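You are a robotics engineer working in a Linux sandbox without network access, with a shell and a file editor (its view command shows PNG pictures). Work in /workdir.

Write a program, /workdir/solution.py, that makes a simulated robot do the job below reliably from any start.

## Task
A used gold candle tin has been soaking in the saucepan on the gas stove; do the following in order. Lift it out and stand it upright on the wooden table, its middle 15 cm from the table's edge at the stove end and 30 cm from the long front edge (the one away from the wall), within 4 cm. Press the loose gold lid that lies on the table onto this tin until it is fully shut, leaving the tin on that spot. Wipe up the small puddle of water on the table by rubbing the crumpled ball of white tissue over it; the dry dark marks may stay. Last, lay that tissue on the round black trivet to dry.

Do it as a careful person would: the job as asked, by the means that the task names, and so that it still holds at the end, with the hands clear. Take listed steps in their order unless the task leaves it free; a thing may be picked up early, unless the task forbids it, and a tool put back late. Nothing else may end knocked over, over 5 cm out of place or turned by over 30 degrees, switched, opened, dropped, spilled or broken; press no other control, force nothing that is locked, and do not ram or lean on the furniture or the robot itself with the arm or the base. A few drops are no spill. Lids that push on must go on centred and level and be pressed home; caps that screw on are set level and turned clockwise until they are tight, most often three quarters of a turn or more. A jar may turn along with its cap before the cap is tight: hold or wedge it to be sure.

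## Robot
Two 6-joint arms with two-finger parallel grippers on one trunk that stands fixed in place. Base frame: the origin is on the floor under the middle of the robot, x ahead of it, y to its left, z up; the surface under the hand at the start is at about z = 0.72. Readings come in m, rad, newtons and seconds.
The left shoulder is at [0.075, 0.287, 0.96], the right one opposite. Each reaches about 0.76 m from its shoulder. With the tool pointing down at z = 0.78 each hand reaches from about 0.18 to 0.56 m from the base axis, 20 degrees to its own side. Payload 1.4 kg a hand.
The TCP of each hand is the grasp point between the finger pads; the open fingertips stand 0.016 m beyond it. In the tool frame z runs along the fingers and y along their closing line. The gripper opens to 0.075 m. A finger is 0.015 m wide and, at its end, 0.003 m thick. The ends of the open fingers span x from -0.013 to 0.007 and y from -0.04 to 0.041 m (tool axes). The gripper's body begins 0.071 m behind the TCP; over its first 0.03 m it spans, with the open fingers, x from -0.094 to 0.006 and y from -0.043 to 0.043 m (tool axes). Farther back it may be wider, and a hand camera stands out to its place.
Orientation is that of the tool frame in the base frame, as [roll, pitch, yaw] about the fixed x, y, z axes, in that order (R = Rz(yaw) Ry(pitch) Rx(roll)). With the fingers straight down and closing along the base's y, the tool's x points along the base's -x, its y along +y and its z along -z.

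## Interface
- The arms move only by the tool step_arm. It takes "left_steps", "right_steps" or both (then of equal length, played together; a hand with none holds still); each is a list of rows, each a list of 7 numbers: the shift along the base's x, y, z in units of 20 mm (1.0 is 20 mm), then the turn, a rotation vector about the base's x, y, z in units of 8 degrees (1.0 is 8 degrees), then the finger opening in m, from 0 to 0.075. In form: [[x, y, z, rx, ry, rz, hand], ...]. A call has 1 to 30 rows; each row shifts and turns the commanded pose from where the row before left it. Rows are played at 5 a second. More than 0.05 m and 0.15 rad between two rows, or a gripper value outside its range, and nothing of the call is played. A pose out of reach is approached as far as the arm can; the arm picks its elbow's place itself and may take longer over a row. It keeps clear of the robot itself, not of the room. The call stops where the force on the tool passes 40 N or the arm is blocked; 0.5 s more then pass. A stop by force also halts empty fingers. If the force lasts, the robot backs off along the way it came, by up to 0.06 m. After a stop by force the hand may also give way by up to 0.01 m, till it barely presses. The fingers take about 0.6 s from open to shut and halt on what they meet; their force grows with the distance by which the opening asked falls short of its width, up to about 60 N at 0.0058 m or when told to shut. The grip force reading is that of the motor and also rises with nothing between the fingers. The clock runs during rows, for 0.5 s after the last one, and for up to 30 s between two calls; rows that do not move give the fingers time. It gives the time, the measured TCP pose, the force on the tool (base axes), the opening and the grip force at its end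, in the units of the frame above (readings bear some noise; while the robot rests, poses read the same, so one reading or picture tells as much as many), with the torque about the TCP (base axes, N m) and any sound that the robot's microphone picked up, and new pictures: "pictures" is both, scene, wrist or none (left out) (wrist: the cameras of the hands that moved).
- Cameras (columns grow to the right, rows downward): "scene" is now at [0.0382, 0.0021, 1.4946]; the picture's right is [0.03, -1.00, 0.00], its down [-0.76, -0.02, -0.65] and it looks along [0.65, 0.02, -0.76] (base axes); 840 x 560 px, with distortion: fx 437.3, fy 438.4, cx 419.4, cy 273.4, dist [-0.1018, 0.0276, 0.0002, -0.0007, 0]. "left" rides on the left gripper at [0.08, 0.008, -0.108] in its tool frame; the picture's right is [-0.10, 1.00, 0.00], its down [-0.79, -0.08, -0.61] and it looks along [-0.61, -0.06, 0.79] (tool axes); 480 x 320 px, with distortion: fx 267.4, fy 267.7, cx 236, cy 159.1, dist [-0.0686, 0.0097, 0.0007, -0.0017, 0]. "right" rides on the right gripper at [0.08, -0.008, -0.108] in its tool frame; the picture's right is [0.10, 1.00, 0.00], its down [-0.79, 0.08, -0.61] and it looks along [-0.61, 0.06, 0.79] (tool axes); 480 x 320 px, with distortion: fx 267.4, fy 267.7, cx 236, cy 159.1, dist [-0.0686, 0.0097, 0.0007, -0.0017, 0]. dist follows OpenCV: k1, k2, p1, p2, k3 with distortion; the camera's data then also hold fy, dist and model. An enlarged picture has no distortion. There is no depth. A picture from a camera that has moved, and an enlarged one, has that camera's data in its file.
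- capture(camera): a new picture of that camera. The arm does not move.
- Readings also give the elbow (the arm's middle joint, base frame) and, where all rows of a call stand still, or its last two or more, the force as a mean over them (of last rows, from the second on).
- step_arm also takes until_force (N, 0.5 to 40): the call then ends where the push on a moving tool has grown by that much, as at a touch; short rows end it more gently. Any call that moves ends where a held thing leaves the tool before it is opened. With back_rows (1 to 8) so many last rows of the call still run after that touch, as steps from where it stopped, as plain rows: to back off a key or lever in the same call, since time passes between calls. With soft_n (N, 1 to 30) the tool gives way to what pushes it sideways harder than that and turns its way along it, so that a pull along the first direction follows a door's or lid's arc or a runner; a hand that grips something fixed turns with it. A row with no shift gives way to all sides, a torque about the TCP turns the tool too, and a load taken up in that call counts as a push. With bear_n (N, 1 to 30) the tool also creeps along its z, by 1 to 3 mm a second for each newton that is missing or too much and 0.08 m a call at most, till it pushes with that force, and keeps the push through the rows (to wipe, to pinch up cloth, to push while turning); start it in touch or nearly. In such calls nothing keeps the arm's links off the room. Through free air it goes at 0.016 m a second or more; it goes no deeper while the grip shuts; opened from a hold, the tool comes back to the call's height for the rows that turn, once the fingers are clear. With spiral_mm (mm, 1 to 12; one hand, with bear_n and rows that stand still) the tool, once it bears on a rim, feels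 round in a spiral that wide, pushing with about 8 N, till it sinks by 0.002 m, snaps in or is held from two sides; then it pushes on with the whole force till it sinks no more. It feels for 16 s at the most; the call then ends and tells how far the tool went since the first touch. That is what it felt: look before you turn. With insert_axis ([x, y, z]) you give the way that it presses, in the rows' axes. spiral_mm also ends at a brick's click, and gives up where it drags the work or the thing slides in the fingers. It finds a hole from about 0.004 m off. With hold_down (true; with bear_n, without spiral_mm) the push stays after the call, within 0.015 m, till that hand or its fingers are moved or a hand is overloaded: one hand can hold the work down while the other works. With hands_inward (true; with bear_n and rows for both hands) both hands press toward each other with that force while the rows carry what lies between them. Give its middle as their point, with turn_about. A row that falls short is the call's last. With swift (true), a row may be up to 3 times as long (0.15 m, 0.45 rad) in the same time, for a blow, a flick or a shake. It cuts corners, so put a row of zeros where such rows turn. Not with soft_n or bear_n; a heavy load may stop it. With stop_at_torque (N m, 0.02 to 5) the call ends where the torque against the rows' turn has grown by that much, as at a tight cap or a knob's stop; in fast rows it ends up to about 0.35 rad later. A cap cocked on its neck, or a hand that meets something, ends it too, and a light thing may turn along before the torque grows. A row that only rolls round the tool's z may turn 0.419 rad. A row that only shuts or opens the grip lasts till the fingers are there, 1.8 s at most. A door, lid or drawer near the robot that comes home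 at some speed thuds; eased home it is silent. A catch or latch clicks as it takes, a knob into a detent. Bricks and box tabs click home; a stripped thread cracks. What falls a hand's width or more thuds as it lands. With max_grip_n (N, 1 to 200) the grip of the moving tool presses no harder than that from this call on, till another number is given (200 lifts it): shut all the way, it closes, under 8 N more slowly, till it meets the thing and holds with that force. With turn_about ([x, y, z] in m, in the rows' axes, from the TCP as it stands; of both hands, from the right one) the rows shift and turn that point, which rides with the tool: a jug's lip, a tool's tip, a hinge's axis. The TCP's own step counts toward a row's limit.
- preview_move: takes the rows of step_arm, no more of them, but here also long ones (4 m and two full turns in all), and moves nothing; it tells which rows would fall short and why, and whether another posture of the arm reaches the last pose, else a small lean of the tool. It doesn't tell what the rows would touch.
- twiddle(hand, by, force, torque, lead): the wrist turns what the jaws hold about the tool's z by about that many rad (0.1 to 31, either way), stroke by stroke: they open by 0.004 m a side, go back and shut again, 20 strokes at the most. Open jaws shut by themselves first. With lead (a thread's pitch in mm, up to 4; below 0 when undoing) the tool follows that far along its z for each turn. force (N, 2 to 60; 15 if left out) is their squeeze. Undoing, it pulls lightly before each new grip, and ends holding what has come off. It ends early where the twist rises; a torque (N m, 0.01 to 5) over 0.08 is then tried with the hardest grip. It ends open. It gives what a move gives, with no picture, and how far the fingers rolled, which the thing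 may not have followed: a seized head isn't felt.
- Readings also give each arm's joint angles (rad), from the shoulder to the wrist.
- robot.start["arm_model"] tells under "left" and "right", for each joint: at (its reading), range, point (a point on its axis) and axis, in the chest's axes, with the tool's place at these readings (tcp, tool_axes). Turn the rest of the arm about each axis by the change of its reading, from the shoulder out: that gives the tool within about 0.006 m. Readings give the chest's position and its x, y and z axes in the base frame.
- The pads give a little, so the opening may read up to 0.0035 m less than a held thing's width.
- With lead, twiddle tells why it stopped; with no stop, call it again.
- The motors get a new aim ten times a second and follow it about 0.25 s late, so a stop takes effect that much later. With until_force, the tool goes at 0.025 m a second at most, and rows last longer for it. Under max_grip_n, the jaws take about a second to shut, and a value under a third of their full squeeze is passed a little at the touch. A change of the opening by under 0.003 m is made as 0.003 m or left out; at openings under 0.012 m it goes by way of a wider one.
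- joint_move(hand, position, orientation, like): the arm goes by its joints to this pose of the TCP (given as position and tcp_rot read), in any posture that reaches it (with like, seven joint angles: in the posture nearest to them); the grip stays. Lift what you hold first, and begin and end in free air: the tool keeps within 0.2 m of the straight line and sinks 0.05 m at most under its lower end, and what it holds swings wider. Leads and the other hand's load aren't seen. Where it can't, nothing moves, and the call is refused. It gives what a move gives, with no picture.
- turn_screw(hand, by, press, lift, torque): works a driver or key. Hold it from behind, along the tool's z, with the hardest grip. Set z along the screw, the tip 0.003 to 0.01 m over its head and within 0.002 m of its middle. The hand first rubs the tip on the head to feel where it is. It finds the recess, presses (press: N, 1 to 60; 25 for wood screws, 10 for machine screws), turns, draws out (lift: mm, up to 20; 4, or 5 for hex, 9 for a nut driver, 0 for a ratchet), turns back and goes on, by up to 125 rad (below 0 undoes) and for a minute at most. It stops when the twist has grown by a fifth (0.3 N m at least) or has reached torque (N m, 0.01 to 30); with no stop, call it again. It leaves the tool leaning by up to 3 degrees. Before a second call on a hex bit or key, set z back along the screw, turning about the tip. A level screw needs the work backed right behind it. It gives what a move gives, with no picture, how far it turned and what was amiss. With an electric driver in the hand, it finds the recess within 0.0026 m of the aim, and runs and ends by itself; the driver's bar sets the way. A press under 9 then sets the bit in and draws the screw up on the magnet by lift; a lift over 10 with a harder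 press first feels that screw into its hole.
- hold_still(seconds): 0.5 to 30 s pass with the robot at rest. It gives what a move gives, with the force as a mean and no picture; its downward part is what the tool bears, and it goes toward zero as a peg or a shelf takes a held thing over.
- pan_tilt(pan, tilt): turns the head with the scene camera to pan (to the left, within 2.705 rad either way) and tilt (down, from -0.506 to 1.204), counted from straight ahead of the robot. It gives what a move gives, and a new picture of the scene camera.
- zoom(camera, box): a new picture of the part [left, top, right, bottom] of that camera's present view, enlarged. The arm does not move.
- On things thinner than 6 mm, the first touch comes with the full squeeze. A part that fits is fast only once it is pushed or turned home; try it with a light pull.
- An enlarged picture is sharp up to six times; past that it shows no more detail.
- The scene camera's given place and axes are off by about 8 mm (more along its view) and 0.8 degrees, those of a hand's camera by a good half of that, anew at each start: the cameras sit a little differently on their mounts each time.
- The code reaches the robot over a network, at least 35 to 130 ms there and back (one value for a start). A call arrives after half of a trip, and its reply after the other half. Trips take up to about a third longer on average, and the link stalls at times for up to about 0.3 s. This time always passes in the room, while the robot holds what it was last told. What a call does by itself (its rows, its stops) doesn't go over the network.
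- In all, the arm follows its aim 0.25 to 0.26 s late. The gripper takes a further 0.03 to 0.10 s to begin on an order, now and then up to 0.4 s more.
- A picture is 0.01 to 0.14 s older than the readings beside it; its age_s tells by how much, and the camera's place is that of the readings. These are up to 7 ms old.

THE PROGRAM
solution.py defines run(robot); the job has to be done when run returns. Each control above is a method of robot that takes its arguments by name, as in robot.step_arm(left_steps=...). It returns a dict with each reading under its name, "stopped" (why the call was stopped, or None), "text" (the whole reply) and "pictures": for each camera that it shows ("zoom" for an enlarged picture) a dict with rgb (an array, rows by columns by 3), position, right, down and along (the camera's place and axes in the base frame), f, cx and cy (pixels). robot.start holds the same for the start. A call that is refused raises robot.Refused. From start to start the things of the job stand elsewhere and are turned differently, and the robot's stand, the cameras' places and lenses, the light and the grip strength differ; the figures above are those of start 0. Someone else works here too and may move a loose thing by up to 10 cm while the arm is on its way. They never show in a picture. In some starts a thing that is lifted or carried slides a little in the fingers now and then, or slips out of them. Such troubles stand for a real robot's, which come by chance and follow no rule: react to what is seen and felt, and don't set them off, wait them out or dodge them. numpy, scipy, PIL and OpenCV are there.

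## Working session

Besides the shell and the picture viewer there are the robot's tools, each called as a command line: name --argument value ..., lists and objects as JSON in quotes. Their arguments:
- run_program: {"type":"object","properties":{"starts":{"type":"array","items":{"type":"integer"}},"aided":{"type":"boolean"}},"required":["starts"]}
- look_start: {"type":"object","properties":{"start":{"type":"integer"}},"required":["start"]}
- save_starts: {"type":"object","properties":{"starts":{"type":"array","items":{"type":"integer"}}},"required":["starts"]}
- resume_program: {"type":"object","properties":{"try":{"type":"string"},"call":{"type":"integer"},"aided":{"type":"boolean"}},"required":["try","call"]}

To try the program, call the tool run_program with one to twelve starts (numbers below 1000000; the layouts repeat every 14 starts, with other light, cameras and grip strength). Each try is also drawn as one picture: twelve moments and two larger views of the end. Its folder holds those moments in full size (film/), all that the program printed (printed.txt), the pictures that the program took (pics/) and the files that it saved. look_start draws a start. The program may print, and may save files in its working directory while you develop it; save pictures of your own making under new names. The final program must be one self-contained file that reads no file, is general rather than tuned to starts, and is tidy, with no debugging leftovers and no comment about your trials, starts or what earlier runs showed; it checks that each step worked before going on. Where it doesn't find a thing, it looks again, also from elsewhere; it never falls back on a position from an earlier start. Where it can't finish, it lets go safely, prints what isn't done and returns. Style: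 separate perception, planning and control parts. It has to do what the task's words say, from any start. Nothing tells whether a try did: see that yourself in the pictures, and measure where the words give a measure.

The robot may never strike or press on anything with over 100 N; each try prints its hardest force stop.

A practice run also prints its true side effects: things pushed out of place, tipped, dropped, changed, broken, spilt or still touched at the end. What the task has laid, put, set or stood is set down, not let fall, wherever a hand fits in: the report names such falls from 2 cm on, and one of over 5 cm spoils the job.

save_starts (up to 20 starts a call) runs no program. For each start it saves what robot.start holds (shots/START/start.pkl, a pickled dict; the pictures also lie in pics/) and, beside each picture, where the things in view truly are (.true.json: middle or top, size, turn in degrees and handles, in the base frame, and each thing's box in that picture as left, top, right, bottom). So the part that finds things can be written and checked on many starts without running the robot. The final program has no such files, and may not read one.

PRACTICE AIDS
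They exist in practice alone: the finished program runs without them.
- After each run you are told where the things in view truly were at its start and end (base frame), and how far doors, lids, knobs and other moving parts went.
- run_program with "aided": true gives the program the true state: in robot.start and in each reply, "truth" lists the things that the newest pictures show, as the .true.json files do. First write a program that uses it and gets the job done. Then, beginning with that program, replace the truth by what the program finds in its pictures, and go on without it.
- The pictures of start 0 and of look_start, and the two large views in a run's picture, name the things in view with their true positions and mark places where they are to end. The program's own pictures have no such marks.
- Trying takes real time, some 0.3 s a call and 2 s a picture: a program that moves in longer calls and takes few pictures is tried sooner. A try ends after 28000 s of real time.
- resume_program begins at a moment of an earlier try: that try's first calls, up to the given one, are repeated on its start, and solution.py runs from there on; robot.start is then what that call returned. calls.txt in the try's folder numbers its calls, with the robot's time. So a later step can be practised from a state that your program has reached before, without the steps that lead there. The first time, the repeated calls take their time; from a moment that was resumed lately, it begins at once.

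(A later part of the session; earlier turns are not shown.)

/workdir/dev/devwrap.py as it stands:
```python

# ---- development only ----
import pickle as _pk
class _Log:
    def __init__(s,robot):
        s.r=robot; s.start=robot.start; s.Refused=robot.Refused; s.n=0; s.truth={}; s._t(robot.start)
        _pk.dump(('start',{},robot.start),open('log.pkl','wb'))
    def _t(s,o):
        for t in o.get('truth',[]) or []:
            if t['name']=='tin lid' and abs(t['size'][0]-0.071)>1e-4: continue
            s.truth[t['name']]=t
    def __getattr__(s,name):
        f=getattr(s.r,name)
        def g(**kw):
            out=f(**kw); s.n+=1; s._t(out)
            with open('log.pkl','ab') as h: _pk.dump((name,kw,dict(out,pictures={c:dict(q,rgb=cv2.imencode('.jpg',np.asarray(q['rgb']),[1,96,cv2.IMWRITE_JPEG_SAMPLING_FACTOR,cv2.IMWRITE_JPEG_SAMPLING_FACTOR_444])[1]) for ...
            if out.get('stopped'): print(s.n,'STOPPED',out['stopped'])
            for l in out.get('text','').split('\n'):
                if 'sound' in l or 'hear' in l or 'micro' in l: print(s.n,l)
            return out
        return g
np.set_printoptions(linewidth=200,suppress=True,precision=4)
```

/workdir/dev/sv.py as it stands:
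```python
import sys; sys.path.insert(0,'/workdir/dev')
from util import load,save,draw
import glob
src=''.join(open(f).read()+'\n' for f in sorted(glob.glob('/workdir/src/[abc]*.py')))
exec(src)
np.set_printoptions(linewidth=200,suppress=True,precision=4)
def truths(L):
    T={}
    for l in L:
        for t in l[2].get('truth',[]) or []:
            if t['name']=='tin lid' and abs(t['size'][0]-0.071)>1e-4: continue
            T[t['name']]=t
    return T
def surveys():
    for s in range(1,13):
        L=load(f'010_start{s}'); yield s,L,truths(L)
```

```bash
cd /workdir; cat src/c_scene.py
```

```text
class TopView:
    """A picture redrawn from straight above on one level, with each place's tint against the wood."""

    def __init__(self, view, middle, half_size, pitch):
        self.pitch = pitch
        steps = np.arange(-half_size, half_size, pitch)
        self.points = middle + np.stack(np.broadcast_arrays(steps[:, None], steps[None, :], 0.0), -1)
        pixels = view.project(self.points).astype(np.float32)
        self.seen = view.inside(pixels) & ((self.points - view.position) @ view.axes[2] > 0.02)
        sharp = blur(view.rgb, max(0.4 * pitch / view.pixel_size(middle), 0.3))
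        rgb = cv2.remap(sharp, pixels[..., 0], pixels[..., 1], cv2.INTER_LINEAR) * self.seen[..., None]
        self.tint = tints(rgb)
        self.wood = self.like(WOOD_TINT) > 0.5

    def like(self, colour):
        """From 0 to 1, how near each place's tint is to the colour (its tint and its tolerance)."""
        tint, tolerance = colour
        return self.seen / (1 + np.sum(((self.tint - tint) / tolerance) ** 2, -1) ** 2)

    def ring_mean(self, image, inner, outer):
        """At each place, the image's mean between the two distances from it."""
        steps = np.arange(-np.ceil(outer / self.pitch), np.ceil(outer / self.pitch) + 1) * self.pitch
        distance = np.hypot(steps[:, None], steps)
        kernel = ((distance >= inner) & (distance <= outer)).astype(np.float32)
        return cv2.filter2D(image.astype(np.float32), -1, kernel / kernel.sum(), borderType=cv2.BORDER_CONSTANT)

    def best(self, score):
        index = np.unravel_index(score.argmax(), score.shape)
        return self.points[index], float(score[index])

    def patches(self, mask, least_area, greatest_area):
        """The mask's connected parts with an area in the range."""
        labels, count = ndimage.label(mask)
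        areas = np.bincount(labels.ravel(), minlength=count + 1) * self.pitch ** 2
        found = []
        for label in 1 + np.flatnonzero((areas[1:] > least_area) & (areas[1:] < greatest_area)):
            part = ndimage.binary_fill_holes(labels == label)
            distance = cv2.distanceTransform((~part).astype(np.uint8), cv2.DIST_L2, 3) * self.pitch
            border = (distance > 0.005) & (distance < 0.012)
            found.append(Patch(self.points[part], part.sum() * self.pitch ** 2, float(self.wood[border].mean())))
        return found


@dataclass
class Patch:
    """A flat outline on a level; alone is the share of its border that is bare wood."""
    points: np.ndarray
    area: float
    alone: float

    @property
    def centre(self):
        return self.points.mean(0)

    def width(self, direction):
        return float(np.ptp(self.points @ direction))

    def share_of(self, other):
        """How much of the other patch this one covers."""
        return float(np.mean(KDTree(self.points).query(other.points)[0] < 0.001))

    def away_from(self, places, distance):
        """The part of the patch that is farther than the distance from all the places."""
        keep = KDTree(np.reshape(places, (-1, 3))).query(self.points)[0] > distance
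        return Patch(self.points[keep], self.area * keep.sum() / max(len(keep), 1), self.alone)


@dataclass
class Table:
    """The corner between the stove end and the front edge, and the ways into the top from each."""
    corner: np.ndarray
    from_end: np.ndarray
    from_front: np.ndarray

    @property
    def spot(self):
        return self.corner + SPOT_FROM_END * self.from_end + SPOT_FROM_FRONT * self.from_front

    def holds(self, points, margin=0.0):
        return np.minimum((points - self.corner) @ self.from_end, (points - self.corner) @ self.from_front) > margin


@dataclass
class Pan:
    rim: Ring
    handle: np.ndarray

    def handle_near(self, place):
        """The piece of the handle that is nearest to the place."""
        reach = np.clip((place - self.rim.centre) @ self.handle, PAN_RADIUS + 0.03, HANDLE_END)
        return Ring(self.rim.centre + reach * self.handle, UP, HANDLE_HALF_WIDTH)


def whole_top(view, z):
    return TopView(view, np.array([0.6, -0.05, z]), 0.62, 0.002)


def find_pan(view):
    """The saucepan: a bright, grey ring with a darker inside, and a strip that leads away from it."""
    top = whole_top(view, PAN_RIM_Z)
    light = top.tint[..., 2]
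    rim, wall = (top.ring_mean(light, PAN_RADIUS + a, PAN_RADIUS + b) for a, b in ((-0.003, 0.003), (-0.016, -0.008)))
    grey = top.ring_mean(top.tint[..., 1] > 0.6, PAN_RADIUS - 0.003, PAN_RADIUS + 0.003)
    outside = top.ring_mean(light, PAN_RADIUS + 0.009, PAN_RADIUS + 0.016)
    centre, score = top.best(np.minimum(rim - wall, rim - outside) * grey ** 2)
    if score < 0.12:
        return None
    ways = np.array([heading(a) for a in np.radians(np.arange(0, 360, 1.5))])[:, None]
    line = centre + ways * np.linspace(PAN_RADIUS + 0.03, HANDLE_END - 0.03, 30)[:, None]
    tint = tints(view.rgb)
    left, middle, right = (np.stack([sample(tint[..., c], view.project(line + np.cross(UP, ways) * offset))
                                     for c in range(3)], -1) for offset in (0.026, 0.0, -0.026))
    stands_out = np.minimum(np.abs(middle - left), np.abs(middle - right)) - np.abs(left - right)
    return Pan(Ring(centre, UP, PAN_RADIUS, score), ways[np.median(stands_out @ [1, 1, 0.3], 1).argmax(), 0])


def find_table(top, pan):
    """The table's straight edge that has the pan beyond it, and the longest one square to that."""
    labels, count = ndimage.label(ndimage.binary_opening(top.wood, iterations=2))
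    if count == 0:
        return None
    wood = ndimage.binary_fill_holes(labels == 1 + np.bincount(labels.ravel())[1:].argmax())
    border = top.points[wood & ~ndimage.binary_erosion(wood) & ndimage.binary_erosion(top.seen, iterations=3)]
    inner = top.points[wood][::20]

    def edge(angle):
        inward = heading(angle)
        limit = np.percentile(inner @ inward, 0.3)
        depth = border @ inward
        counts, bins = np.histogram(depth, np.arange(limit - 0.03, limit + 0.012, 0.002))
        counts = np.convolve(counts, [1, 2, 1], "same")
        on_edge = depth[np.abs(depth - bins[counts.argmax()] - 0.001) < 0.004]
        return counts.max() * top.pitch / 2, inward, on_edge.mean() if len(on_edge) else limit

    angles = np.radians(np.arange(0, 360, 0.5))
    edges = [edge(angle) for angle in angles]
    ends = [e for e in edges if 0 < e[2] - pan.rim.centre @ e[1] < 0.3]
    if not ends:
        return None
    end = max(ends, key=lambda e: e[0])
    front = max((e for e in edges if abs(e[1] @ end[1]) < 0.06), key=lambda e: e[0])
    if min(end[0], front[0]) < 0.12:
        return None
    corner = np.linalg.solve([end[1][:2], front[1][:2]], [end[2] - EDGING, front[2] - EDGING])
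    return Table(at_height(corner, TABLE_Z), end[1], front[1])


def find_gold_disc(view, table):
    """A pale gold disc of the lid's size with bare wood round it; the other tins show a wall and a label."""
    top = whole_top(view, TABLE_Z + LID_HEIGHT)
    gold = top.ring_mean(top.like(LID_TINT), 0, LID_RADIUS - 0.005)
    bare = top.ring_mean(top.like(WOOD_TINT), LID_RADIUS + 0.003, LID_RADIUS + 0.014)
    centre, score = top.best(gold * bare * table.holds(top.points))
    return centre if score > 0.35 else None


def looks_hollow(view, ring):
    """Whether the ring's inside shows a wall and a floor rather than the even colour of the lid's top."""
    top = TopView(view, ring.centre, 0.08, 0.001)
    blueness = np.sort(top.tint[np.linalg.norm(top.points - ring.centre, axis=-1) < 0.7 * ring.radius, 1])
    third = len(blueness) // 3
    return np.min(blueness[third:] - blueness[:-third]) > 0.022


def find_trivet(view, table):
    """A black ring of the trivet's size on the wood."""
    top = whole_top(view, TABLE_Z + TRIVET_HEIGHT)
    black = (top.tint[..., 2] < -0.45) & (top.tint[..., 1] > 0.35) & top.seen
    rim = top.ring_mean(black, TRIVET_RADIUS - 0.008, TRIVET_RADIUS - 0.002)
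    outside = top.ring_mean(black, TRIVET_RADIUS + 0.006, TRIVET_RADIUS + 0.016)
    centre, score = top.best((rim - outside) * table.holds(top.points, 0.03))
    return Ring(centre, UP, TRIVET_RADIUS, score) if score > 0.45 else None


def across_bars(view, trivet):
    """The level direction in which the trivet's bars follow one another."""
    top = TopView(view, trivet.centre, 0.55 * TRIVET_RADIUS, 0.001)
    slopes = np.stack(np.gradient(top.tint[..., 2]), -1).reshape(-1, 2)
    return at_height(np.linalg.eigh(slopes.T @ slopes)[1][:, -1], 0.0)


def papery(tint):
    """Where the tint is that of the tissue: white when dry, light grey when wet."""
    return (tint[..., 1] > 0.55) & (tint[..., 2] > -0.3)


def paper_patches(top, greatest_area):
    return top.patches(ndimage.binary_opening(papery(top.tint) & top.seen), 0.0002, greatest_area)


def find_tissue(top, table, trivet, near):
    """Of the small white patches that lie by themselves or on the trivet, the one nearest to a place."""
    def cost(patch):
        on_trivet = trivet is not None and flat_distance(patch.centre, trivet.centre) < TRIVET_RADIUS + 0.03
        return flat_distance(patch.centre, near) + (0.0 if on_trivet else 0.5 * (1 - patch.alone))

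    balls = [patch for patch in paper_patches(top, 0.007)
             if table.holds(patch.centre, 0.01) and flat_distance(patch.centre, table.spot) < 0.55
             and all(0.012 < patch.width(heading(a)) < 0.13 for a in np.arange(4) * np.pi / 4)]
    return min((patch for patch in balls if cost(patch) < 0.55), key=cost, default=None)


def tissue_ahead(view, expected):
    """The middle of the tissue as a low camera sees it near the expected place, or None."""
    balls = paper_patches(TopView(view, expected, 0.08, 0.001), 0.02)
    if not balls:
        return None
    rays = min(balls, key=lambda patch: flat_distance(patch.centre, expected) / patch.area).points - view.position
    sight = np.sum(rays / np.linalg.norm(rays, axis=1, keepdims=True) ** 4, 0)
    return view.position + sight * (expected[2] - view.position[2]) / sight[2]


def tissue_aside(view, fingertips, yaw):
    """How far to the left the tissue lies that trails on the table ahead of the fingertips."""
    patches = paper_patches(TopView(view, fingertips + 0.03 * heading(yaw), 0.065, 0.001), 0.02)
    points = np.vstack([fingertips] + [patch.points for patch in patches])
    aside = (points - fingertips) @ heading(yaw + np.pi / 2)
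    return float(np.clip(0.4 * (aside.min() + aside.max()), -0.02, 0.02))


def find_water(top, table, least_area):
    """The wet patches: as bright as the wood round them but greyer."""
    wet = ndimage.binary_opening(top.like(WATER_TINT) > 0.5) & table.holds(top.points, 0.01)
    return [patch for patch in top.patches(wet, least_area, 0.008) if patch.alone > 0.8]


def find_film(view, scene, middle, radius, tin):
    """The places within the radius where water still stands; wood that is merely damp keeps its colour."""
    top = TopView(view, middle, radius, 0.0005)
    blueness = top.tint[..., 1]
    wet = ndimage.binary_opening((blueness > 0.18) & (blueness < 0.5) & (top.tint[..., 2] > -0.6), iterations=2)
    points = top.points[wet & top.seen]
    keep = (np.linalg.norm(points - middle, axis=1) < radius) & scene.table.holds(points, 0.015)
    for z in np.linspace(TABLE_Z, tin.centre[2], 5):
        hidden = view.on_level(view.project(at_height(tin.centre, z)), TABLE_Z)
        keep &= np.linalg.norm(points - hidden, axis=1) > tin.radius + 0.01
    return Patch(points[keep], keep.sum() * top.pitch ** 2, 1.0)


def find_clutter(top, table):
    """The places on the table where something other than bare wood or water shows."""
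    covered = ndimage.binary_opening(top.seen & ~top.wood & (top.like(WATER_TINT) < 0.2), iterations=3)
    return top.points[::3, ::3][(covered & table.holds(top.points, 0.015))[::3, ::3]]


@dataclass
class Scene:
    """One picture of the whole work place and the large things in it."""
    view: View
    top: TopView
    table: Table
    pan: Pan
    trivet: Ring


class Lookout:
    """The scene camera. What one head pose does not show is looked for from the next."""

    HEAD_POSES = (-0.1, 1.0), (0.15, 1.05), (-0.35, 0.9)

    def __init__(self, link):
        self.link = link
        self.scene = None

    def survey(self, pan, tilt):
        view = View(self.link.call("pan_tilt", pan=pan, tilt=tilt)["pictures"]["scene"])
        top = whole_top(view, TABLE_Z)
        saucepan = find_pan(view) or (self.scene and self.scene.pan)
        table = self.scene.table if self.scene else saucepan and find_table(top, saucepan)
        if table:
            self.scene = Scene(view, top, table, saucepan, find_trivet(view, table))
        return bool(table)

    def find(self, what, finder):
        for pose in self.HEAD_POSES:
            found = self.survey(*pose) and finder()
            if found:
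                return found
        raise Setback(f"{what} is nowhere to be seen")

    def enlarge(self, centre, radius):
        box = self.scene.view.box_around(Ring(centre, UP, radius).points(8))
        return View(self.link.call("zoom", camera="scene", box=box)["pictures"]["zoom"])

    def first_ring(self, guesses):
        """The kind and ring of the first (kinds, place, doubt) that an enlarged picture bears out, or None."""
        for kinds, place, doubt in guesses:
            view = self.enlarge(place, doubt + 0.05)
            for kind in kinds:
                ring = fit_ring(view, kind.edges(view, place), Ring(place, UP, kind.radius), doubt, 0.025, 0.08)
                ring.centre = view.on_level(view.project(ring.centre), place[2])
                note("  guess", kind.name, place, doubt, ring.centre, round(ring.support, 2), looks_hollow(view, ring))
                if ring.support > 0.5 and looks_hollow(view, ring) == (kind is OPEN_TIN):
                    return kind, ring
        return None

    def search_round(self, places, kinds):
        """Guesses that cover the table as far round the places as a thing may have strayed."""
        shifts = sorted(product((-0.11, 0.0, 0.11), repeat=2), key=np.linalg.norm)
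        tiles = [at_height(place[:2] + shift, TABLE_Z + kinds[0].height) for shift in shifts for place in places]
        return [(kinds, tile, 0.06) for tile in tiles if self.scene.table.holds(tile, -0.06)]

    def tin(self, last_known, may_be_lidded):
        """The tin's kind and ring, in the pan or on the table near where it was last known to be."""
        def guesses():
            in_pan = [OPEN_TIN], at_height(self.scene.pan.rim.centre, PAN_FLOOR_Z + TIN_HEIGHT), 0.055
            on_table = self.search_round(last_known, [LIDDED_TIN, OPEN_TIN] if may_be_lidded else [OPEN_TIN])
            return on_table[:1] + [in_pan] + on_table[1:] + self.search_round([in_pan[1]], [OPEN_TIN])
        return self.find("the tin", lambda: self.first_ring(guesses()))

    def lid(self, last_known):
        def guesses():
            place = find_gold_disc(self.scene.view, self.scene.table)
            return ([] if place is None else [([LID], place, 0.025)]) + self.search_round(last_known, [LID])
        return self.find("the lid", lambda: self.first_ring(guesses()))[1]

    def tissue(self, near):
        def finder():
            table, trivet = self.scene.table, self.scene.trivet
            rough = find_tissue(whole_top(self.scene.view, TISSUE_Z), table, trivet, near)
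            return rough and find_tissue(TopView(self.enlarge(rough.centre, 0.08), rough.centre, 0.16, 0.001),
                                         table, trivet, rough.centre)
        return self.find("the tissue", finder)

    def puddle(self):
        return self.find("the puddle", lambda: max(find_water(self.scene.top, self.scene.table, 0.0003),
                                                   key=lambda patch: patch.area, default=None))

    def trivet(self):
        """The trivet's ring and the direction across its bars."""
        ring = self.find("the trivet", lambda: self.scene.trivet)
        return ring, across_bars(self.enlarge(ring.centre, TRIVET_RADIUS), ring)

    def film(self, middle, tin):
        """What water still stands round the place."""
        return find_film(self.enlarge(middle, WIPED_RADIUS), self.scene, middle, WIPED_RADIUS, tin)
```

```bash
cd /workdir; cat src/d_kin.py src/e_ctl.py
```

```text
# ----------------------------------------------------------------------------------------------
# Planning
# ----------------------------------------------------------------------------------------------

STANDOFF = 0.085  # from how far back along its fingers a hand takes its first look at a thing


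class Kinematics:
    """One arm's six moving joints, from the shoulder to the wrist."""

    ELBOW = 2

    def __init__(self, model, chest):
        limits = np.array(model["range"])
        self.moving = np.flatnonzero(limits[:, 1] > limits[:, 0])
        self.low, self.high = limits[self.moving].T
        self.zero = np.array(model["at"])[self.moving]
        self.points = np.array(model["point"])[self.moving] + chest
        self.axes = unit(np.array(model["axis"])[self.moving])
        self.tcp = np.array(model["tcp"]) + chest
        self.tool = Rotation.from_matrix(np.array(model["tool_axes"]).T).as_matrix()

    def forward(self, joints):
        """The tool's place and axes, and their change with each joint."""
        rotation, shift, points, axes = np.eye(3), np.zeros(3), [], []
        for point, axis, step in zip(self.points, self.axes, turn(self.axes * (joints - self.zero)[:, None])):
            points.append(rotation @ point + shift)
            axes.append(rotation @ axis)
            rotation = rotation @ step
            shift = points[-1] - rotation @ point
        place = rotation @ self.tcp + shift
        return place, rotation @ self.tool, np.c_[np.cross(axes, place - np.array(points)), axes].T

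    def inverse(self, place, axes, seed, margin=-0.03):
        """Joint angles for the pose that keep the margin from their limits, or None."""
        joints = np.array(seed, float)
        for _ in range(40):
            here, facing, jacobian = self.forward(joints)
            miss = np.r_[place - here, rotvec(axes @ facing.T)]
            if np.abs(miss).max() < 2e-5:
                fits = np.all(joints >= self.low + margin) and np.all(joints <= self.high - margin)
                return joints if fits else None
            step = np.linalg.solve(jacobian.T @ jacobian + 1e-5 * np.eye(6), jacobian.T @ miss)
            joints = np.clip(joints + step / max(1.0, np.abs(step).max() / 0.4), self.low - 0.03, self.high + 0.03)
        return None

    def bearing(self, place):
        """The heading from the shoulder to the place."""
        return float(np.arctan2(*(place - self.points[0])[1::-1]))

    def solve(self, place, axes, margin=0.05):
        """Joint angles for the pose in the elbow-up posture, or None."""
        swing = self.zero[0] + self.axes[0, 2] * (self.bearing(place) - self.bearing(self.points[3]))
        return self.inverse(place, axes, [swing, 0.7, 1.5, 0.6, np.pi / 2, 0.0], margin)

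    def within_reach(self, place, axes):
        """The place, drawn back toward the shoulder as far as it takes to leave the elbow bent."""
        for back in np.arange(0, 0.15, 0.005):
            nearer = place - back * heading(self.bearing(place))
            joints = self.solve(nearer, axes, 0.0)
            if joints is not None and joints[self.ELBOW] > 0.25:
                return nearer
        return place


def hand_outline():
    """Points on the open fingers, and on the gripper's body and camera, in the tool frame."""
    share = np.linspace(0, 1, 9)[:, None]
    fingers = [np.array(tip) * (1 - share) + np.array(base) * share
               for tip, base in (((0.007, 0.041, 0.016), (0.007, 0.06, -0.071)),
                                 ((-0.007, 0.041, 0.016), (-0.094, 0.08, -0.071)))]
    body = [(x, y, -0.071) for x in np.linspace(-0.094, 0.006, 5) for y in np.linspace(0, 0.075, 4)]
    stalk = [(x, 0.015, -0.101) for x in np.linspace(0.006, 0.089, 7)]
    camera = [(x, y, z) for x, z in ((0.07, -0.095), (0.089, -0.101), (0.102, -0.119)) for y in (0.0, 0.02)]
    return [np.r_[half, half * [1, -1, 1]] for half in (np.vstack(fingers), np.array(body + stalk + camera))]


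class Obstacles:
    """What stands in the hand's way, as upright columns given by their tops."""

    FINGERS, BODY = hand_outline()

    def __init__(self, tops):
        self.tops = np.vstack([np.zeros((1, 3))] + list(tops))

    def clearance(self, place, axes):
        """How far the hand in this pose stays from the columns, and its body from the table."""
        body = place + self.BODY @ axes.T
        apart = np.r_[body, place + self.FINGERS @ axes.T][:, None] - self.tops[
            np.linalg.norm((self.tops - place)[:, :2], axis=1) < 0.19]
        apart[..., 2] = np.maximum(apart[..., 2], 0)
        return float(np.linalg.norm(apart, axis=-1).min(initial=body[:, 2].min() - TABLE_Z))


def disc(centre, radius):
    """Points that fill a level disc."""
    return np.vstack([Ring(centre, UP, r).points(int(r / 0.0015) + 3) for r in np.arange(radius, 0, -0.012)])


def pan_tops(pan):
    reaches = np.arange(HANDLE_END, PAN_RADIUS, -0.008)[:, None]
    half_width = np.minimum(HANDLE_HALF_WIDTH, 0.5 * (HANDLE_END - reaches)) * np.cross(UP, pan.handle)
    return np.vstack([Ring(pan.rim.centre, UP, PAN_RADIUS + r).points(72) for r in (-0.005, 0.005)]
                     + [pan.rim.centre + pan.handle * reaches + side * half_width for side in (-1, 0, 1)])


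def obstacles_in(scene, others, without=None):
    """The pan, the trivet, the clutter and the other rings; the clutter round one place is left out."""
    clutter = find_clutter(scene.top, scene.table)
    rings = list(others) + ([scene.trivet] if scene.trivet else [])
    if without is not None:
        clutter = clutter[np.linalg.norm((clutter - without)[:, :2], axis=1) > 0.055]
    return Obstacles([clutter + UP * 0.015, pan_tops(scene.pan)] + [disc(ring.centre, ring.radius) for ring in rings])


def best_yaw(kinematics, obstacles, place, top, tilt):
    """The cost and heading of the best way to come to the place with this tilt, and to rise to the height top."""
    bearing = kinematics.bearing(place)
    if kinematics.solve(at_height(place, top), tool_axes(bearing, tilt)) is None:
        return np.inf, bearing
    options = []
    for swing in np.radians(np.arange(-85, 86, 5)):
        axes = tool_axes(bearing + swing, tilt)
        clearance = min(obstacles.clearance(place - back * axes[:, 2], axes) for back in (0.0, STANDOFF / 2, STANDOFF))
        cramp = max(0.0, (0.022 - clearance) / 0.006) ** 2 + max(0.0, (0.01 - clearance) / 0.002) ** 2
        options.append((cramp + (swing / 0.6) ** 2, bearing + swing))
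    best = np.inf, bearing
    for cost, yaw in sorted(options):
        if cost >= best[0]:
            break
        low, high = (kinematics.solve(at_height(place, z), tool_axes(yaw, tilt)) for z in (place[2] - 0.01, top))
        if low is not None and high is not None and high[kinematics.ELBOW] > 0.35:
            best = min(best, (cost + max(0.0, (1.1 - low[kinematics.ELBOW]) / 0.2) ** 2, yaw))
    return best


def plan_postures(kinematics, obstacles, places, top, least_tilt=np.radians(20)):
    """One tilt and a heading for each place: clear of things, and short of the arm's full stretch."""
    best = np.inf, None, None
    for tilt in np.arange(least_tilt, np.radians(53), np.radians(2)):
        if (tilt / 0.4) ** 2 < best[0]:
            costs, yaws = zip(*(best_yaw(kinematics, obstacles, place, top, tilt) for place in places))
            if sum(costs) + (tilt / 0.4) ** 2 < best[0]:
                best = sum(costs) + (tilt / 0.4) ** 2, tilt, yaws
    if best[1] is None:
        raise Setback(f"the hand does not reach {places[0].round(2)}")
    return best[1:]


def grip_pose(kind, ring, yaw, tilt):
    """The tool's place and axes with the pads on both sides of the thing."""
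    axes = align(UP, ring.normal) @ tool_axes(yaw, tilt)
    return ring.centre - kind.sink * ring.normal - kind.lead * axes[:, 2], axes


def carrying_pose(held, centre, normal, yaw):
    """The tool's place and axes that bring the held ring (tool frame) to this centre and normal."""
    axes = tool_axes(yaw, angle_between(held.normal, -UP))
    axes = align(axes @ held.normal, normal) @ axes
    return centre - axes @ held.centre, axes


def free_places(kinematics, scene, obstacles, farthest):
    """Dry places on the table, a hand's width apart and up to that far from the shoulder, the roomiest first."""
    places = np.array([at_height(kinematics.points[0], TABLE_Z) + reach * heading(yaw)
                       for reach in np.arange(0.32, farthest, 0.015) for yaw in np.arange(-1.2, 1.2, 0.04)])
    places = places[scene.table.holds(places, 0.08)]
    taken = np.vstack([obstacles.tops] + [patch.points[::4] for patch in find_water(scene.top, scene.table, 0.0003)])
    room = np.linalg.norm((places[:, None] - taken)[..., :2], axis=-1).min(1)
    chosen = []
    for place in places[np.argsort(-room)]:
        if all(flat_distance(place, other) > 0.06 for other in chosen):
            chosen.append(place)
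    return chosen


def spiral(middle, inner, outer, turns):
    """A level way that winds round the middle from one radius to another."""
    shares = np.linspace(0, 1, 12 * turns + 1)
    return np.array([middle + (inner + share * (outer - inner)) * heading(2 * np.pi * turns * share)
                     for share in shares])


def stroke(start, yaw, rubbed, table, rings, length=0.075):
    """A straight way from the start onto wood that is not rubbed yet, on which the tissue trails the fingers."""
    def merit(way):
        fresh = np.linalg.norm(way[:, None] - np.vstack(rubbed), axis=-1).min(1)
        room = min(flat_distance(way[-1], ring.centre) - ring.radius for ring in rings)
        return np.minimum(fresh, 0.05).mean() + min(room - 0.06, 0.0) - 0.1 * ~table.holds(way[-1], 0.06)

    steps = np.linspace(0, length, 10)[:, None]
    return max((start - steps * heading(yaw + swing) for swing in np.radians(np.arange(-80, 81, 10))), key=merit)


def wettest(film):
    """The place where the tissue covers the most of the film."""
    points = film.points[::len(film.points) // 500 + 1]
    near = np.linalg.norm(points[:, None] - points, axis=-1) < 0.02
    return points[near[near.sum(1).argmax()]].mean(0)


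def past_handle(start, end, pan):
    """A level way between the places that gives the pan's handle a wide berth."""
    return [keep_off(point[None], [pan.handle_near(point)], 0.1)[0] for point in np.linspace(start, end, 5)[2:4]] + [end]


def keep_off(points, rings, margin):
    """The points, moved as far as needed to stay a margin outside the rings."""
    for ring in rings:
        away = (points - ring.centre) * [1, 1, 0]
        points = points + unit(away) * np.maximum(ring.radius + margin - np.linalg.norm(away, axis=1), 0)[:, None]
    return points


# ----------------------------------------------------------------------------------------------
# Control
# ----------------------------------------------------------------------------------------------

class Link:
    """The robot's controls, remembering the newest readings."""

    def __init__(self, robot):
        self.robot = robot
        self.readings = robot.start
        self.sounds = ""

    def call(self, control, **arguments):
        try:
            reply = getattr(self.robot, control)(**arguments)
        except self.robot.Refused as refusal:
            raise Setback(f"{control} was refused: {refusal}") from refusal
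        self.sounds += str(reply.get("heard") or "")
        if "left_position" in reply:
            self.readings = reply
        return reply


class Arm:
    """One soft arm. Each joint trails its aim by a friction band, which is learnt and made up for."""

    ROW_SHIFT, ROW_TURN = 0.02, np.radians(8)
    BAND = np.array([0.002, 0.014, 0.010, 0.009, 0.003, 0.002])
    STIFFNESS = np.array([80.0, 80.0, 80.0, 40.0, 20.0, 20.0])
    LEAST_STEP = np.array([0.0004, 0.0008, 0.0012, 0.0015, 0.0015, 0.002])

    def __init__(self, link, side):
        self.link, self.side = link, side
        start = link.readings
        self.kinematics = Kinematics(start["arm_model"][side], np.array(start["chest position"]))
        self.aim = self.pose()
        self.sag, self.band = np.zeros(6), self.BAND.copy()
        self.opening = OPEN
        place, axes = self.pose()
        camera = View(start["pictures"][side])
        self.lens = start["pictures"][side]
        self.camera_place, self.camera_axes = (camera.position - place) @ axes, camera.axes @ axes
        self.calibrated = False

    def read(self, name):
        return np.array(self.link.readings[f"{self.side}_{name}"], float)

    def pose(self):
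        return self.read("position"), Rotation.from_euler("xyz", self.read("tcp_rot")).as_matrix()

    def gap(self):
        return float(self.read("finger_gap"))

    def joints(self):
        read = self.read("joint angles")[self.kinematics.moving]
        matched = self.kinematics.inverse(*self.pose(), read)
        return read if matched is None else matched

    def play(self, aims, **options):
        """Plays one row for each aimed pose; tells why the arm stopped, if it did."""
        rows = []
        for place, axes in aims:
            shift, swing = place - self.aim[0], rotvec(axes @ self.aim[1].T)
            parts = int(max(np.linalg.norm(shift) / 0.045, np.linalg.norm(swing) / 0.14)) + 1
            row = np.r_[shift / self.ROW_SHIFT, swing / self.ROW_TURN] / parts
            rows += [row.tolist() + [self.opening]] * parts
            self.aim = place, axes
        for first in range(0, len(rows), 30):
            reply = self.link.call("step_arm", **{f"{self.side}_steps": rows[first:first + 30]}, **options)
            if reply["stopped"]:
                self.aim, self.sag = self.pose(), np.zeros(6)
                return reply["stopped"]
        return None

    def move(self, place, axes, speed=0.12, straight=True, free=True):
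        """Takes the tool to the pose, on a straight line or else by the shortest way of its joints."""
        here, facing = self.pose()
        start = self.joints()
        goal = self.kinematics.inverse(place, axes, start) if straight else self.kinematics.solve(place, axes, 0.0)
        if goal is None:
            raise Setback(f"the {self.side} hand does not reach {place.round(3)}")
        swing = rotvec(axes @ facing.T)
        count = int(max(np.linalg.norm(place - here), 0.2 * np.linalg.norm(swing)) / (0.2 * speed)) + 1
        shares = np.linspace(0, 1, count + 1 + (count > 2))
        if count > 2:
            shares = 0.5 * shares + 0.25 * (1 - np.cos(np.pi * shares))
        path = [start]
        for share in shares[1:]:
            point = start + share * (goal - start)
            if straight:
                exact = self.kinematics.inverse(here + share * (place - here), turn(share * swing) @ facing, point)
                point = point if exact is None else exact
            path.append(point)
        return self.follow(path, free)

    def trace(self, corners, axes, speed):
        """Takes the tool through the places at an even speed without a halt, turning it to the axes on the way."""
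        here, facing = self.pose()
        corners = np.vstack([here, corners])
        lengths = np.r_[0, np.cumsum(np.linalg.norm(np.diff(corners, axis=0), axis=1))]
        swing = rotvec(axes @ facing.T)
        path = [self.joints()]
        for share in np.linspace(0, 1, int(lengths[-1] / (0.2 * speed)) + 2)[1:]:
            place = np.array([np.interp(share * lengths[-1], lengths, column) for column in corners.T])
            path.append(self.kinematics.inverse(place, turn(share * swing) @ facing, path[-1]))
            if path[-1] is None:
                raise Setback(f"the {self.side} hand does not reach {place.round(3)}")
        stopped = self.follow(path, False)
        if stopped:
            raise Setback(f"the {self.side} arm stopped: {stopped}")

    def follow(self, path, free):
        """Plays the joint angles, each joint led by its friction; a move in free air teaches that friction."""
        steps = np.diff(path, axis=0)
        ways = np.sign(steps) * (np.abs(steps) * len(steps) > self.LEAST_STEP)
        aims = np.array(path) + self.sag + self.band * np.vstack([ways[:1], ways])
        stopped = self.play([self.kinematics.forward(aim)[:2] for aim in aims])
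        if free and not stopped:
            self.learn_friction(aims[-1], path[0], ways[-1], steps[-1] * len(steps))
        return stopped

    def learn_friction(self, aim, start, ways, pace):
        reached = self.joints()
        surprise = aim - reached - self.sag - self.band * ways
        slid = ((reached - start) * ways > 0.003) & (np.abs(pace) > 0.003)
        short = (surprise * ways > 0) & (ways != 0)
        surprise = np.clip(surprise, -0.03, 0.03) * np.where(slid, 1.0, 0.5 * short)
        self.sag += 0.35 * surprise
        self.band = np.clip(self.band + 0.1 * surprise * ways, 0.3 * self.BAND, 2.5 * self.BAND)

    def go(self, place, axes, speed=0.12, straight=True, within=None):
        """A move through free air; with within, it is trimmed until the tool reads that near."""
        for _ in range(4):
            stopped = self.move(place, axes, speed, straight)
            if stopped:
                raise Setback(f"the {self.side} arm stopped: {stopped}")
            if within is None or np.linalg.norm(self.pose()[0] - place) < within:
                return

    def lift(self, height, speed=0.05):
        """Straight up; where the arm is too short for that, the last part leans back toward the shoulder."""
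        place, axes = self.pose()
        top = self.kinematics.within_reach(place + height * UP, axes)
        if flat_distance(top, place) > 0.004:
            self.go(self.kinematics.within_reach(place + 0.7 * height * UP, axes), axes, speed)
        self.go(top, axes, speed)

    def touch_down(self, depth):
        """Lowers the tool in small steps until it rests on something, and takes the load off it."""
        start, axes = self.pose()
        heights, unloaded = [start[2]], self.read("ft_force")[2]
        for drop in np.arange(0.008, depth + 0.016, 0.004):
            stopped = self.move(start - UP * drop, axes, 0.03, free=False)
            heights.append(self.pose()[0][2])
            if stopped:
                raise Setback(f"the {self.side} arm stopped: {stopped}")
            lag = heights[-1] - (start[2] - drop)
            stalled = len(heights) > 3 and heights[-4] - heights[-1] < 0.003 and lag > 0.008
            if stalled or (self.read("ft_force")[2] - unloaded > 12 and lag > 0.005):
                self.relax()
                return
        raise Setback(f"the {self.side} hand felt nothing under it")

    def bearing_aim(self, joints, force):
        """The aim with which the tool, resting on something at these joints, pushes with the force."""
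        torques = self.kinematics.forward(joints)[2][:3].T @ force
        stretch = torques / self.STIFFNESS
        return self.kinematics.forward(joints + self.sag + stretch + np.clip(stretch, -self.band, self.band))[:2]

    def relax(self):
        """Takes the load off the joints without moving the tool."""
        self.play([self.kinematics.forward(self.joints() + self.sag)[:2]])

    def fingers(self, opening, **options):
        self.opening = opening
        self.play([self.aim] * 4, **options)
        return self.gap()

    def settled_gap(self):
        """The opening once the fingers have come to rest."""
        for _ in range(6):
            if abs(self.gap() - self.fingers(self.opening)) < 0.0003:
                break
        return self.gap()

    def mounted(self, picture):
        place, axes = self.pose()
        return View(picture, place + axes @ self.camera_place, self.camera_axes @ axes.T)

    def look(self, points=None, margin=0.3):
        """The hand camera's picture, enlarged round the points if any are given."""
        if points is None:
            return self.mounted(self.link.call("capture", camera=self.side)["pictures"][self.side])
        box = self.mounted(self.lens).box_around(points, margin)
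        return self.mounted(self.link.call("zoom", camera=self.side, box=box)["pictures"]["zoom"])

    def calibrate_camera(self):
        """Finds how the hand camera sits on its mount, from the open fingertips."""
        place, axes = self.pose()
        corners = np.array([[x, y, TIP[2]] for x in (0.02, -0.016) for y in (-0.058, 0.058)])
        view = self.look(place + corners @ axes.T, 0.0)
        view.position, view.axes = self.camera_place, self.camera_axes
        found = camera_from_fingertips(view, self.gap())
        if found is not None and np.linalg.norm(found - self.camera_place) < 0.018:
            self.camera_place, self.calibrated = found, True
        return self.calibrated
```

```bash
cd /workdir; ls runs | tail -20; cat dev/mk.sh; ls dev; cat dev/fl.py; cat dev/k1.py 2>/dev/null
```

```text
042_start67
042_start68
042_start69
042_start70
043_start69
044_start56
045_start54
046_start56
047_start71
047_start72
047_start73
047_start74
047_start75
047_start76
047_start77
047_start78
048_start79
048_start85
049_start18
049_start32
#!/bin/bash
cd /workdir; cat src/[a-f]_*.py dev/devwrap.py dev/$1.py > solution.py; python3 -m py_compile solution.py
a.png
b.png
base.py
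both.py
crop.py
devwrap.py
e1.py
e10.py
e10a.py
e11.py
e2.py
e3.py
e4.py
e5.py
e6.py
e7.py
e8.py
e9.py
final.sh
fl.py
j1.py
j2.py
j3.py
j4.py
j5.py
j6.py
j7.py
j8.py
j9.py
jl.py
k1.py
kin.py
lid.sh
m0.png
m1.png
m2.png
m3.png
mk.sh
mont.py
pk.py
pl.py
rs.py
show.py
summ.py
sv.py
t.py
t10.py
t11.py
t12.py
t13.py
t14.py
t15.py
t16.py
t17.py
t2.py
t3.py
t4.py
t5.py
t6.py
t7.py
t8.py
t9.py
t_plan.py
util.py
wbase.py
wet.py
from wet import *
# fl.py cols runs...
cols=int(sys.argv[1]); ims=[]
for r in sys.argv[2:]:
    r,_,sel=r.partition('/'); L=load(r); ls=[l for l in open(f'../runs/{r}/notes.txt') if ' film ' in l]
    for l in [ls[int(k)] for k in sel.split(',')] if sel else ls:
        p=L[int(l.split()[0])][2]['pictures']['zoom']; v=View(p)
        ims.append(wetpic(p,f'{r[-3:]} {l.split()[1]} {l.split()[3]}',c=v.on_level(v.size/2,.72)+[0.01,0,0],half=0.125,size=1600//cols))
    if not sel: ims+=[ims[0]*0]*(-len(ims)%cols)
save('a.png',ims,cols)
exec(open('/workdir/dev/j1.py').read())
import os
def run(robot):
    global _b,_job
    _b=_Log(robot); job=_job=Job(_b); start=int(os.getcwd().split('start')[-1]); r=np.radians
    hand=job.right; job.left.clear(); hand.clear(); lo=job.lookout; lo.survey(*lo.HEAD_POSES[0])
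    tissue=lo.tissue(lo.scene.table.spot); job.trivet,_=lo.trivet(); job.puddle=lo.puddle(); W=job.puddle.centre
    hand.offset=at_height(np.array(_b.truth['crumpled tissue']['centre'])-tissue.centre,-0.006)
    tin=Ring(np.array([0.6,0.1,0.77]),UP,0.03)
    job.pinch_tissue(tin,tissue)
    yaw=hand.kinematics.bearing(W); H=heading(yaw); S=heading(yaw+np.pi/2); axes=tool_axes(yaw,r(12)); T=axes@TIP
    def film(tag):
        hand.cross_over(W+0.2*heading(yaw-1.1),axes); lo.enlarge(hand.pose()[0]-hand.offset-0.04*UP,0.06); hand.look(); f=lo.film(W,tin); note('film',tag,round(f.area*1e4,1)); return f
    def truth(): hand.look(); return np.array(_b.truth['crumpled tissue']['centre'])
    def lay(C,D):
        P=C+hand.offset-0.03*D-T
        hand.travel(P+0.07*UP+0.045*D,axes); hand.go(P+0.003*UP,axes,0.04); tissue_truth(hand,C+hand.offset); return P
    film('dry')
    rub=job.drape(W,yaw,tin); rub(spiral(W,0.004,0.016,5),0.012)
    f=film('soak')
    if start==32:
        for tag,D in (('flip',-H),('left',S),('right',-S)):
            P=lay(wettest(f),D); hand.trace(spiral(P,0.004,0.014,3)+0.001*UP,axes,0.012); f=film(tag)
        C=wettest(f); P=lay(C,H); hand.fingers(0.04); hand.lift(0.04); hand.fingers(0.06); c=truth(); note('corners',np.array(_b.truth['crumpled tissue']['own_corners'])-c)
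        G=at_height(c,0.72+hand.offset[2])+0.024*H-T
        hand.go(G+0.04*UP,axes); hand.go(G+0.004*UP,axes,0.04); hand.touch_down(0.03); note('gap',hand.fingers(0.0,max_grip_n=15),hand.settled_gap()); f=film('regrip')
        P=lay(wettest(f),H); hand.trace(spiral(P,0.004,0.014,3)+0.001*UP,axes,0.012); f=film('other')
    else:
        for k,(push,v) in enumerate(((3,0.015),(8,0.04))):
            C=wettest(f); P=lay(C,H); hand.fingers(0.03); hand.lift(0.03); hand.fingers(0.016); c=truth()
            ax=tool_axes(yaw,r(3)); G=at_height(c,0.72+hand.offset[2])-ax@[0,0,0.016]
            hand.go(G+0.025*UP,ax); hand.go(G+0.004*UP,ax,0.03)
            pts=spiral(G*0,0.0,0.018,3); L=np.r_[0,np.cumsum(np.linalg.norm(np.diff(pts,axis=0),axis=1))]
            pts=np.stack([np.interp(np.arange(0,L[-1],0.2*v),L,q) for q in pts.T],-1); a0=hand.aim[0]
            note('bear',hand.play([hand.aim]*5+[(a0+p,hand.aim[1]) for p in pts],bear_n=push),hand.pose()[0],hand.read('ft_force')); tissue_truth(hand,C+hand.offset)
            hand.lift(0.04); hand.lift(0.01); hand.fingers(0.06); c=truth(); G=at_height(c,0.72+hand.offset[2])-0.016*H-T
            hand.go(G+0.03*UP,axes,within=0.003); hand.go(G+0.004*UP,axes,0.04); hand.touch_down(0.03); note('gap',hand.fingers(0.0,max_grip_n=15),hand.settled_gap()); f=film(f'press{k}')
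        P=lay(wettest(f),H); hand.trace(spiral(P,0.004,0.014,3)+0.001*UP,axes,0.012); f=film('after')
```

```bash
cd /workdir/dev; python3 fl.py 6 048_start79 048_start85; grep -h -e ' film' -e rub ../runs/048_start79/notes.txt ../runs/048_start85/notes.txt; cat wet.py; cat j1.py; cat devwrap.py
```

```text
150 t=221 film 13.8 of 12.9 share 0.99 drops 13.8
160 t=234   rub [4. 0. 0.] [8. 0. 0.] lead [ 30. -20.   0.] offset [-0.001   0.003  -0.0011]
165 t=258   rub [8. 0. 0.] [18.  0.  0.] lead [ 30. -20.   0.] offset [-0.001   0.003  -0.0011]
172 t=293   rub [18.  0.  0.] [ 19. -75.   0.] lead [ 30. -20.   0.] offset [-0.001   0.003  -0.0011]
180 t=320 film 6.5 of 12.9 share 0.24 drops 6.5
186 t=330   rub [14. 12. -0.] [-51.  48.  -0.] lead [30. 16.  0.] offset [-0.001   0.003  -0.0011]
194 t=361 film 5.6 of 12.9 share 0.18 drops 4.3
200 t=371   rub [ 21. -22.  -0.] [-43. -61.  -0.] lead [30. 11.  0.] offset [-0.001   0.003  -0.0011]
208 t=400 film 12.6 of 12.9 share 0.24 drops 8.5
214 t=410   rub [-19. -46.  -0.] [-78.   1.  -0.] lead [30. 10.  0.] offset [-0.001   0.003  -0.0011]
222 t=438 film 13.0 of 12.9 share 0.27 drops 4.2
228 t=448   rub [-10.  19.  -0.] [-84.  30.  -0.] lead [30. 12.  0.] offset [-0.001   0.003  -0.0011]
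236 t=478 film 15.9 of 12.9 share 0.23 drops 4.2
136 t=198 film 13.6 of 12.6 share 0.99 drops 13.6
145 t=208   rub [4. 0. 0.] [8. 0. 0.] lead [30.  0.  0.] offset [-0.0069 -0.0113 -0.0023]
150 t=231   rub [8. 0. 0.] [18.  0.  0.] lead [30.  0.  0.] offset [-0.0069 -0.0113 -0.0023]
157 t=265   rub [18.  0.  0.] [ 26. -75.   0.] lead [30.  0.  0.] offset [-0.0069 -0.0113 -0.0023]
165 t=292 film 13.2 of 12.6 share 0.37 drops 13.2
171 t=302   rub [ 6. 15. -0.] [-38.  76.  -0.] lead [30.  0.  0.] offset [-0.0069 -0.0113 -0.0023]
179 t=329 film 7.2 of 12.6 share 0.08 drops 4.9
185 t=339   rub [ 25. -34.  -0.] [-42. -66.  -0.] lead [30.  0.  0.] offset [-0.0069 -0.0113 -0.0023]
193 t=366 film 6.2 of 12.6 share 0.08 drops 2.8
199 t=376   rub [ -5. -35.  -0.] [-78. -17.  -0.] lead [ 30. -12.   0.] offset [-0.0069 -0.0113 -0.0023]
207 t=406 film 6.8 of 12.6 share 0.07 drops 3.1
213 t=416   rub [-23. -55.  -0.] [ -15. -129.   -0.] lead [30.  0.  0.] offset [-0.0069 -0.0113 -0.0023]
221 t=442 film 8.4 of 12.6 share 0.08 drops 4.6
from sv import *
def wetpic(pic,tag,c=(0.416,-0.228),half=0.07,size=360):
    v=View(pic); pitch=2*half/size; t=TopView(v,np.array([c[0],c[1],0.72]),half,pitch)
    px=v.project(t.points).astype(np.float32); m=cv2.remap(v.rgb,px[...,0],px[...,1],cv2.INTER_LINEAR)
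    im=np.clip((m-np.median(m,(0,1)))*3+128,0,255).astype(np.uint8)[::-1,::-1].copy()
    a=((t.tint[...,1]>0.18)&(t.tint[...,1]<0.5)&t.seen).sum()*pitch**2*1e4
    cv2.putText(im,f'{tag} {a:.1f}',(4,16),0,0.55,(255,255,0),1); return im
def wetpics(items,cols=4,**k):
    save('a.png',[wetpic(load(r)[n][2]['pictures']['zoom'],f'{r[:3]}:{n}',**k) for r,n in items],cols)
def note(*a):
    print(_b.n,'t=%.0f'%_job.link.readings['time'],*a,file=open('notes.txt','a'))
    if a[0] in('end',): print(_b.n,*a)
STOP_AFTER_LID=False
def tissue_truth(hand,aim):
    if _b.truth.get('crumpled tissue'):
        hand.look(); t=_b.truth['crumpled tissue']; F=turn(UP*hand.kinematics.bearing(aim)); note('    tissue-tcp',((t['centre']-hand.pose()[0])@F*1e3).round(),'-aim',((t['centre']-aim)@F*1e3).round(),'open',t['lies_open'],'z',hand.pose()[0][2],hand.gap())
def probe(hand,held,rim,F,tag):
    l=held.in_base(*hand.pose()); est=(l.centre-l.normal*LID_HEIGHT-rim.centre)@(align(UP,rim.normal)@F)*1e3
    if 'used tin' in _b.truth:
        if tag=='hover': hand.look(np.r_[rim.points(12),l.points(12)],0.15)
        a,t=_b.truth['tin lid'],_b.truth['used tin']
        note('   ',tag,'est',est.round(1),'true',((np.array(a['centre'])-t['centre']-UP*0.033)@F*1e3).round(1),'tilt',a['tilt'],t['tilt'],'tin',t['centre'][:2],'lean',np.degrees(angle_between(l.normal,rim.normal)).round(1),'sup',round(held.support,2))
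    else: note('   ',tag,'est',est.round(1))
_s=Hand.sight
def _sight(self,kind,ring,doubt,lean,least,view=None):
    f=_s(self,kind,ring,doubt,lean,0,view)
    if view is None or f.support<least: note('  sight',kind.name,f.centre,np.degrees(f.normal[:2]).round(1),'sup',round(f.support,2),'moved',((f.centre-ring.centre)*1e3).round(1),'tool',(f.in_tool(*self.pose()).centre*1e3).round(1))
    if f.support<least: raise Setback(f"the {kind.name} is not where the {self.side} hand expects it")
    return f
Hand.sight=_sight
_c=Arm.calibrate_camera
def _cal(self):
    o=self.camera_place; r=_c(self); note('calib',self.side,r,((self.camera_place-o)*1e3).round(1)); return r
Arm.calibrate_camera=_cal
def run(robot):
    global _b,_job
    _b=_Log(robot); _job=Job(_b); _job.run(); note('end',len(_job.rubbed),_job.link.sounds)

# ---- development only ----
import pickle as _pk
class _Log:
    def __init__(s,robot):
        s.r=robot; s.start=robot.start; s.Refused=robot.Refused; s.n=0; s.truth={}; s._t(robot.start)
        _pk.dump(('start',{},robot.start),open('log.pkl','wb'))
    def _t(s,o):
        for t in o.get('truth',[]) or []:
            if t['name']=='tin lid' and abs(t['size'][0]-0.071)>1e-4: continue
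            s.truth[t['name']]=t
    def __getattr__(s,name):
        f=getattr(s.r,name)
        def g(**kw):
            out=f(**kw); s.n+=1; s._t(out)
            with open('log.pkl','ab') as h: _pk.dump((name,kw,dict(out,pictures={c:dict(q,rgb=cv2.imencode('.jpg',np.asarray(q['rgb']),[1,96,cv2.IMWRITE_JPEG_SAMPLING_FACTOR,cv2.IMWRITE_JPEG_SAMPLING_FACTOR_444])[1]) for c,q in (out.get('pictures') or {}).items()})),h)
            if out.get('stopped'): print(s.n,'STOPPED',out['stopped'])
            for l in out.get('text','').split('\n'):
                if 'sound' in l or 'hear' in l or 'micro' in l: print(s.n,l)
            return out
        return g
np.set_printoptions(linewidth=200,suppress=True,precision=4)
```

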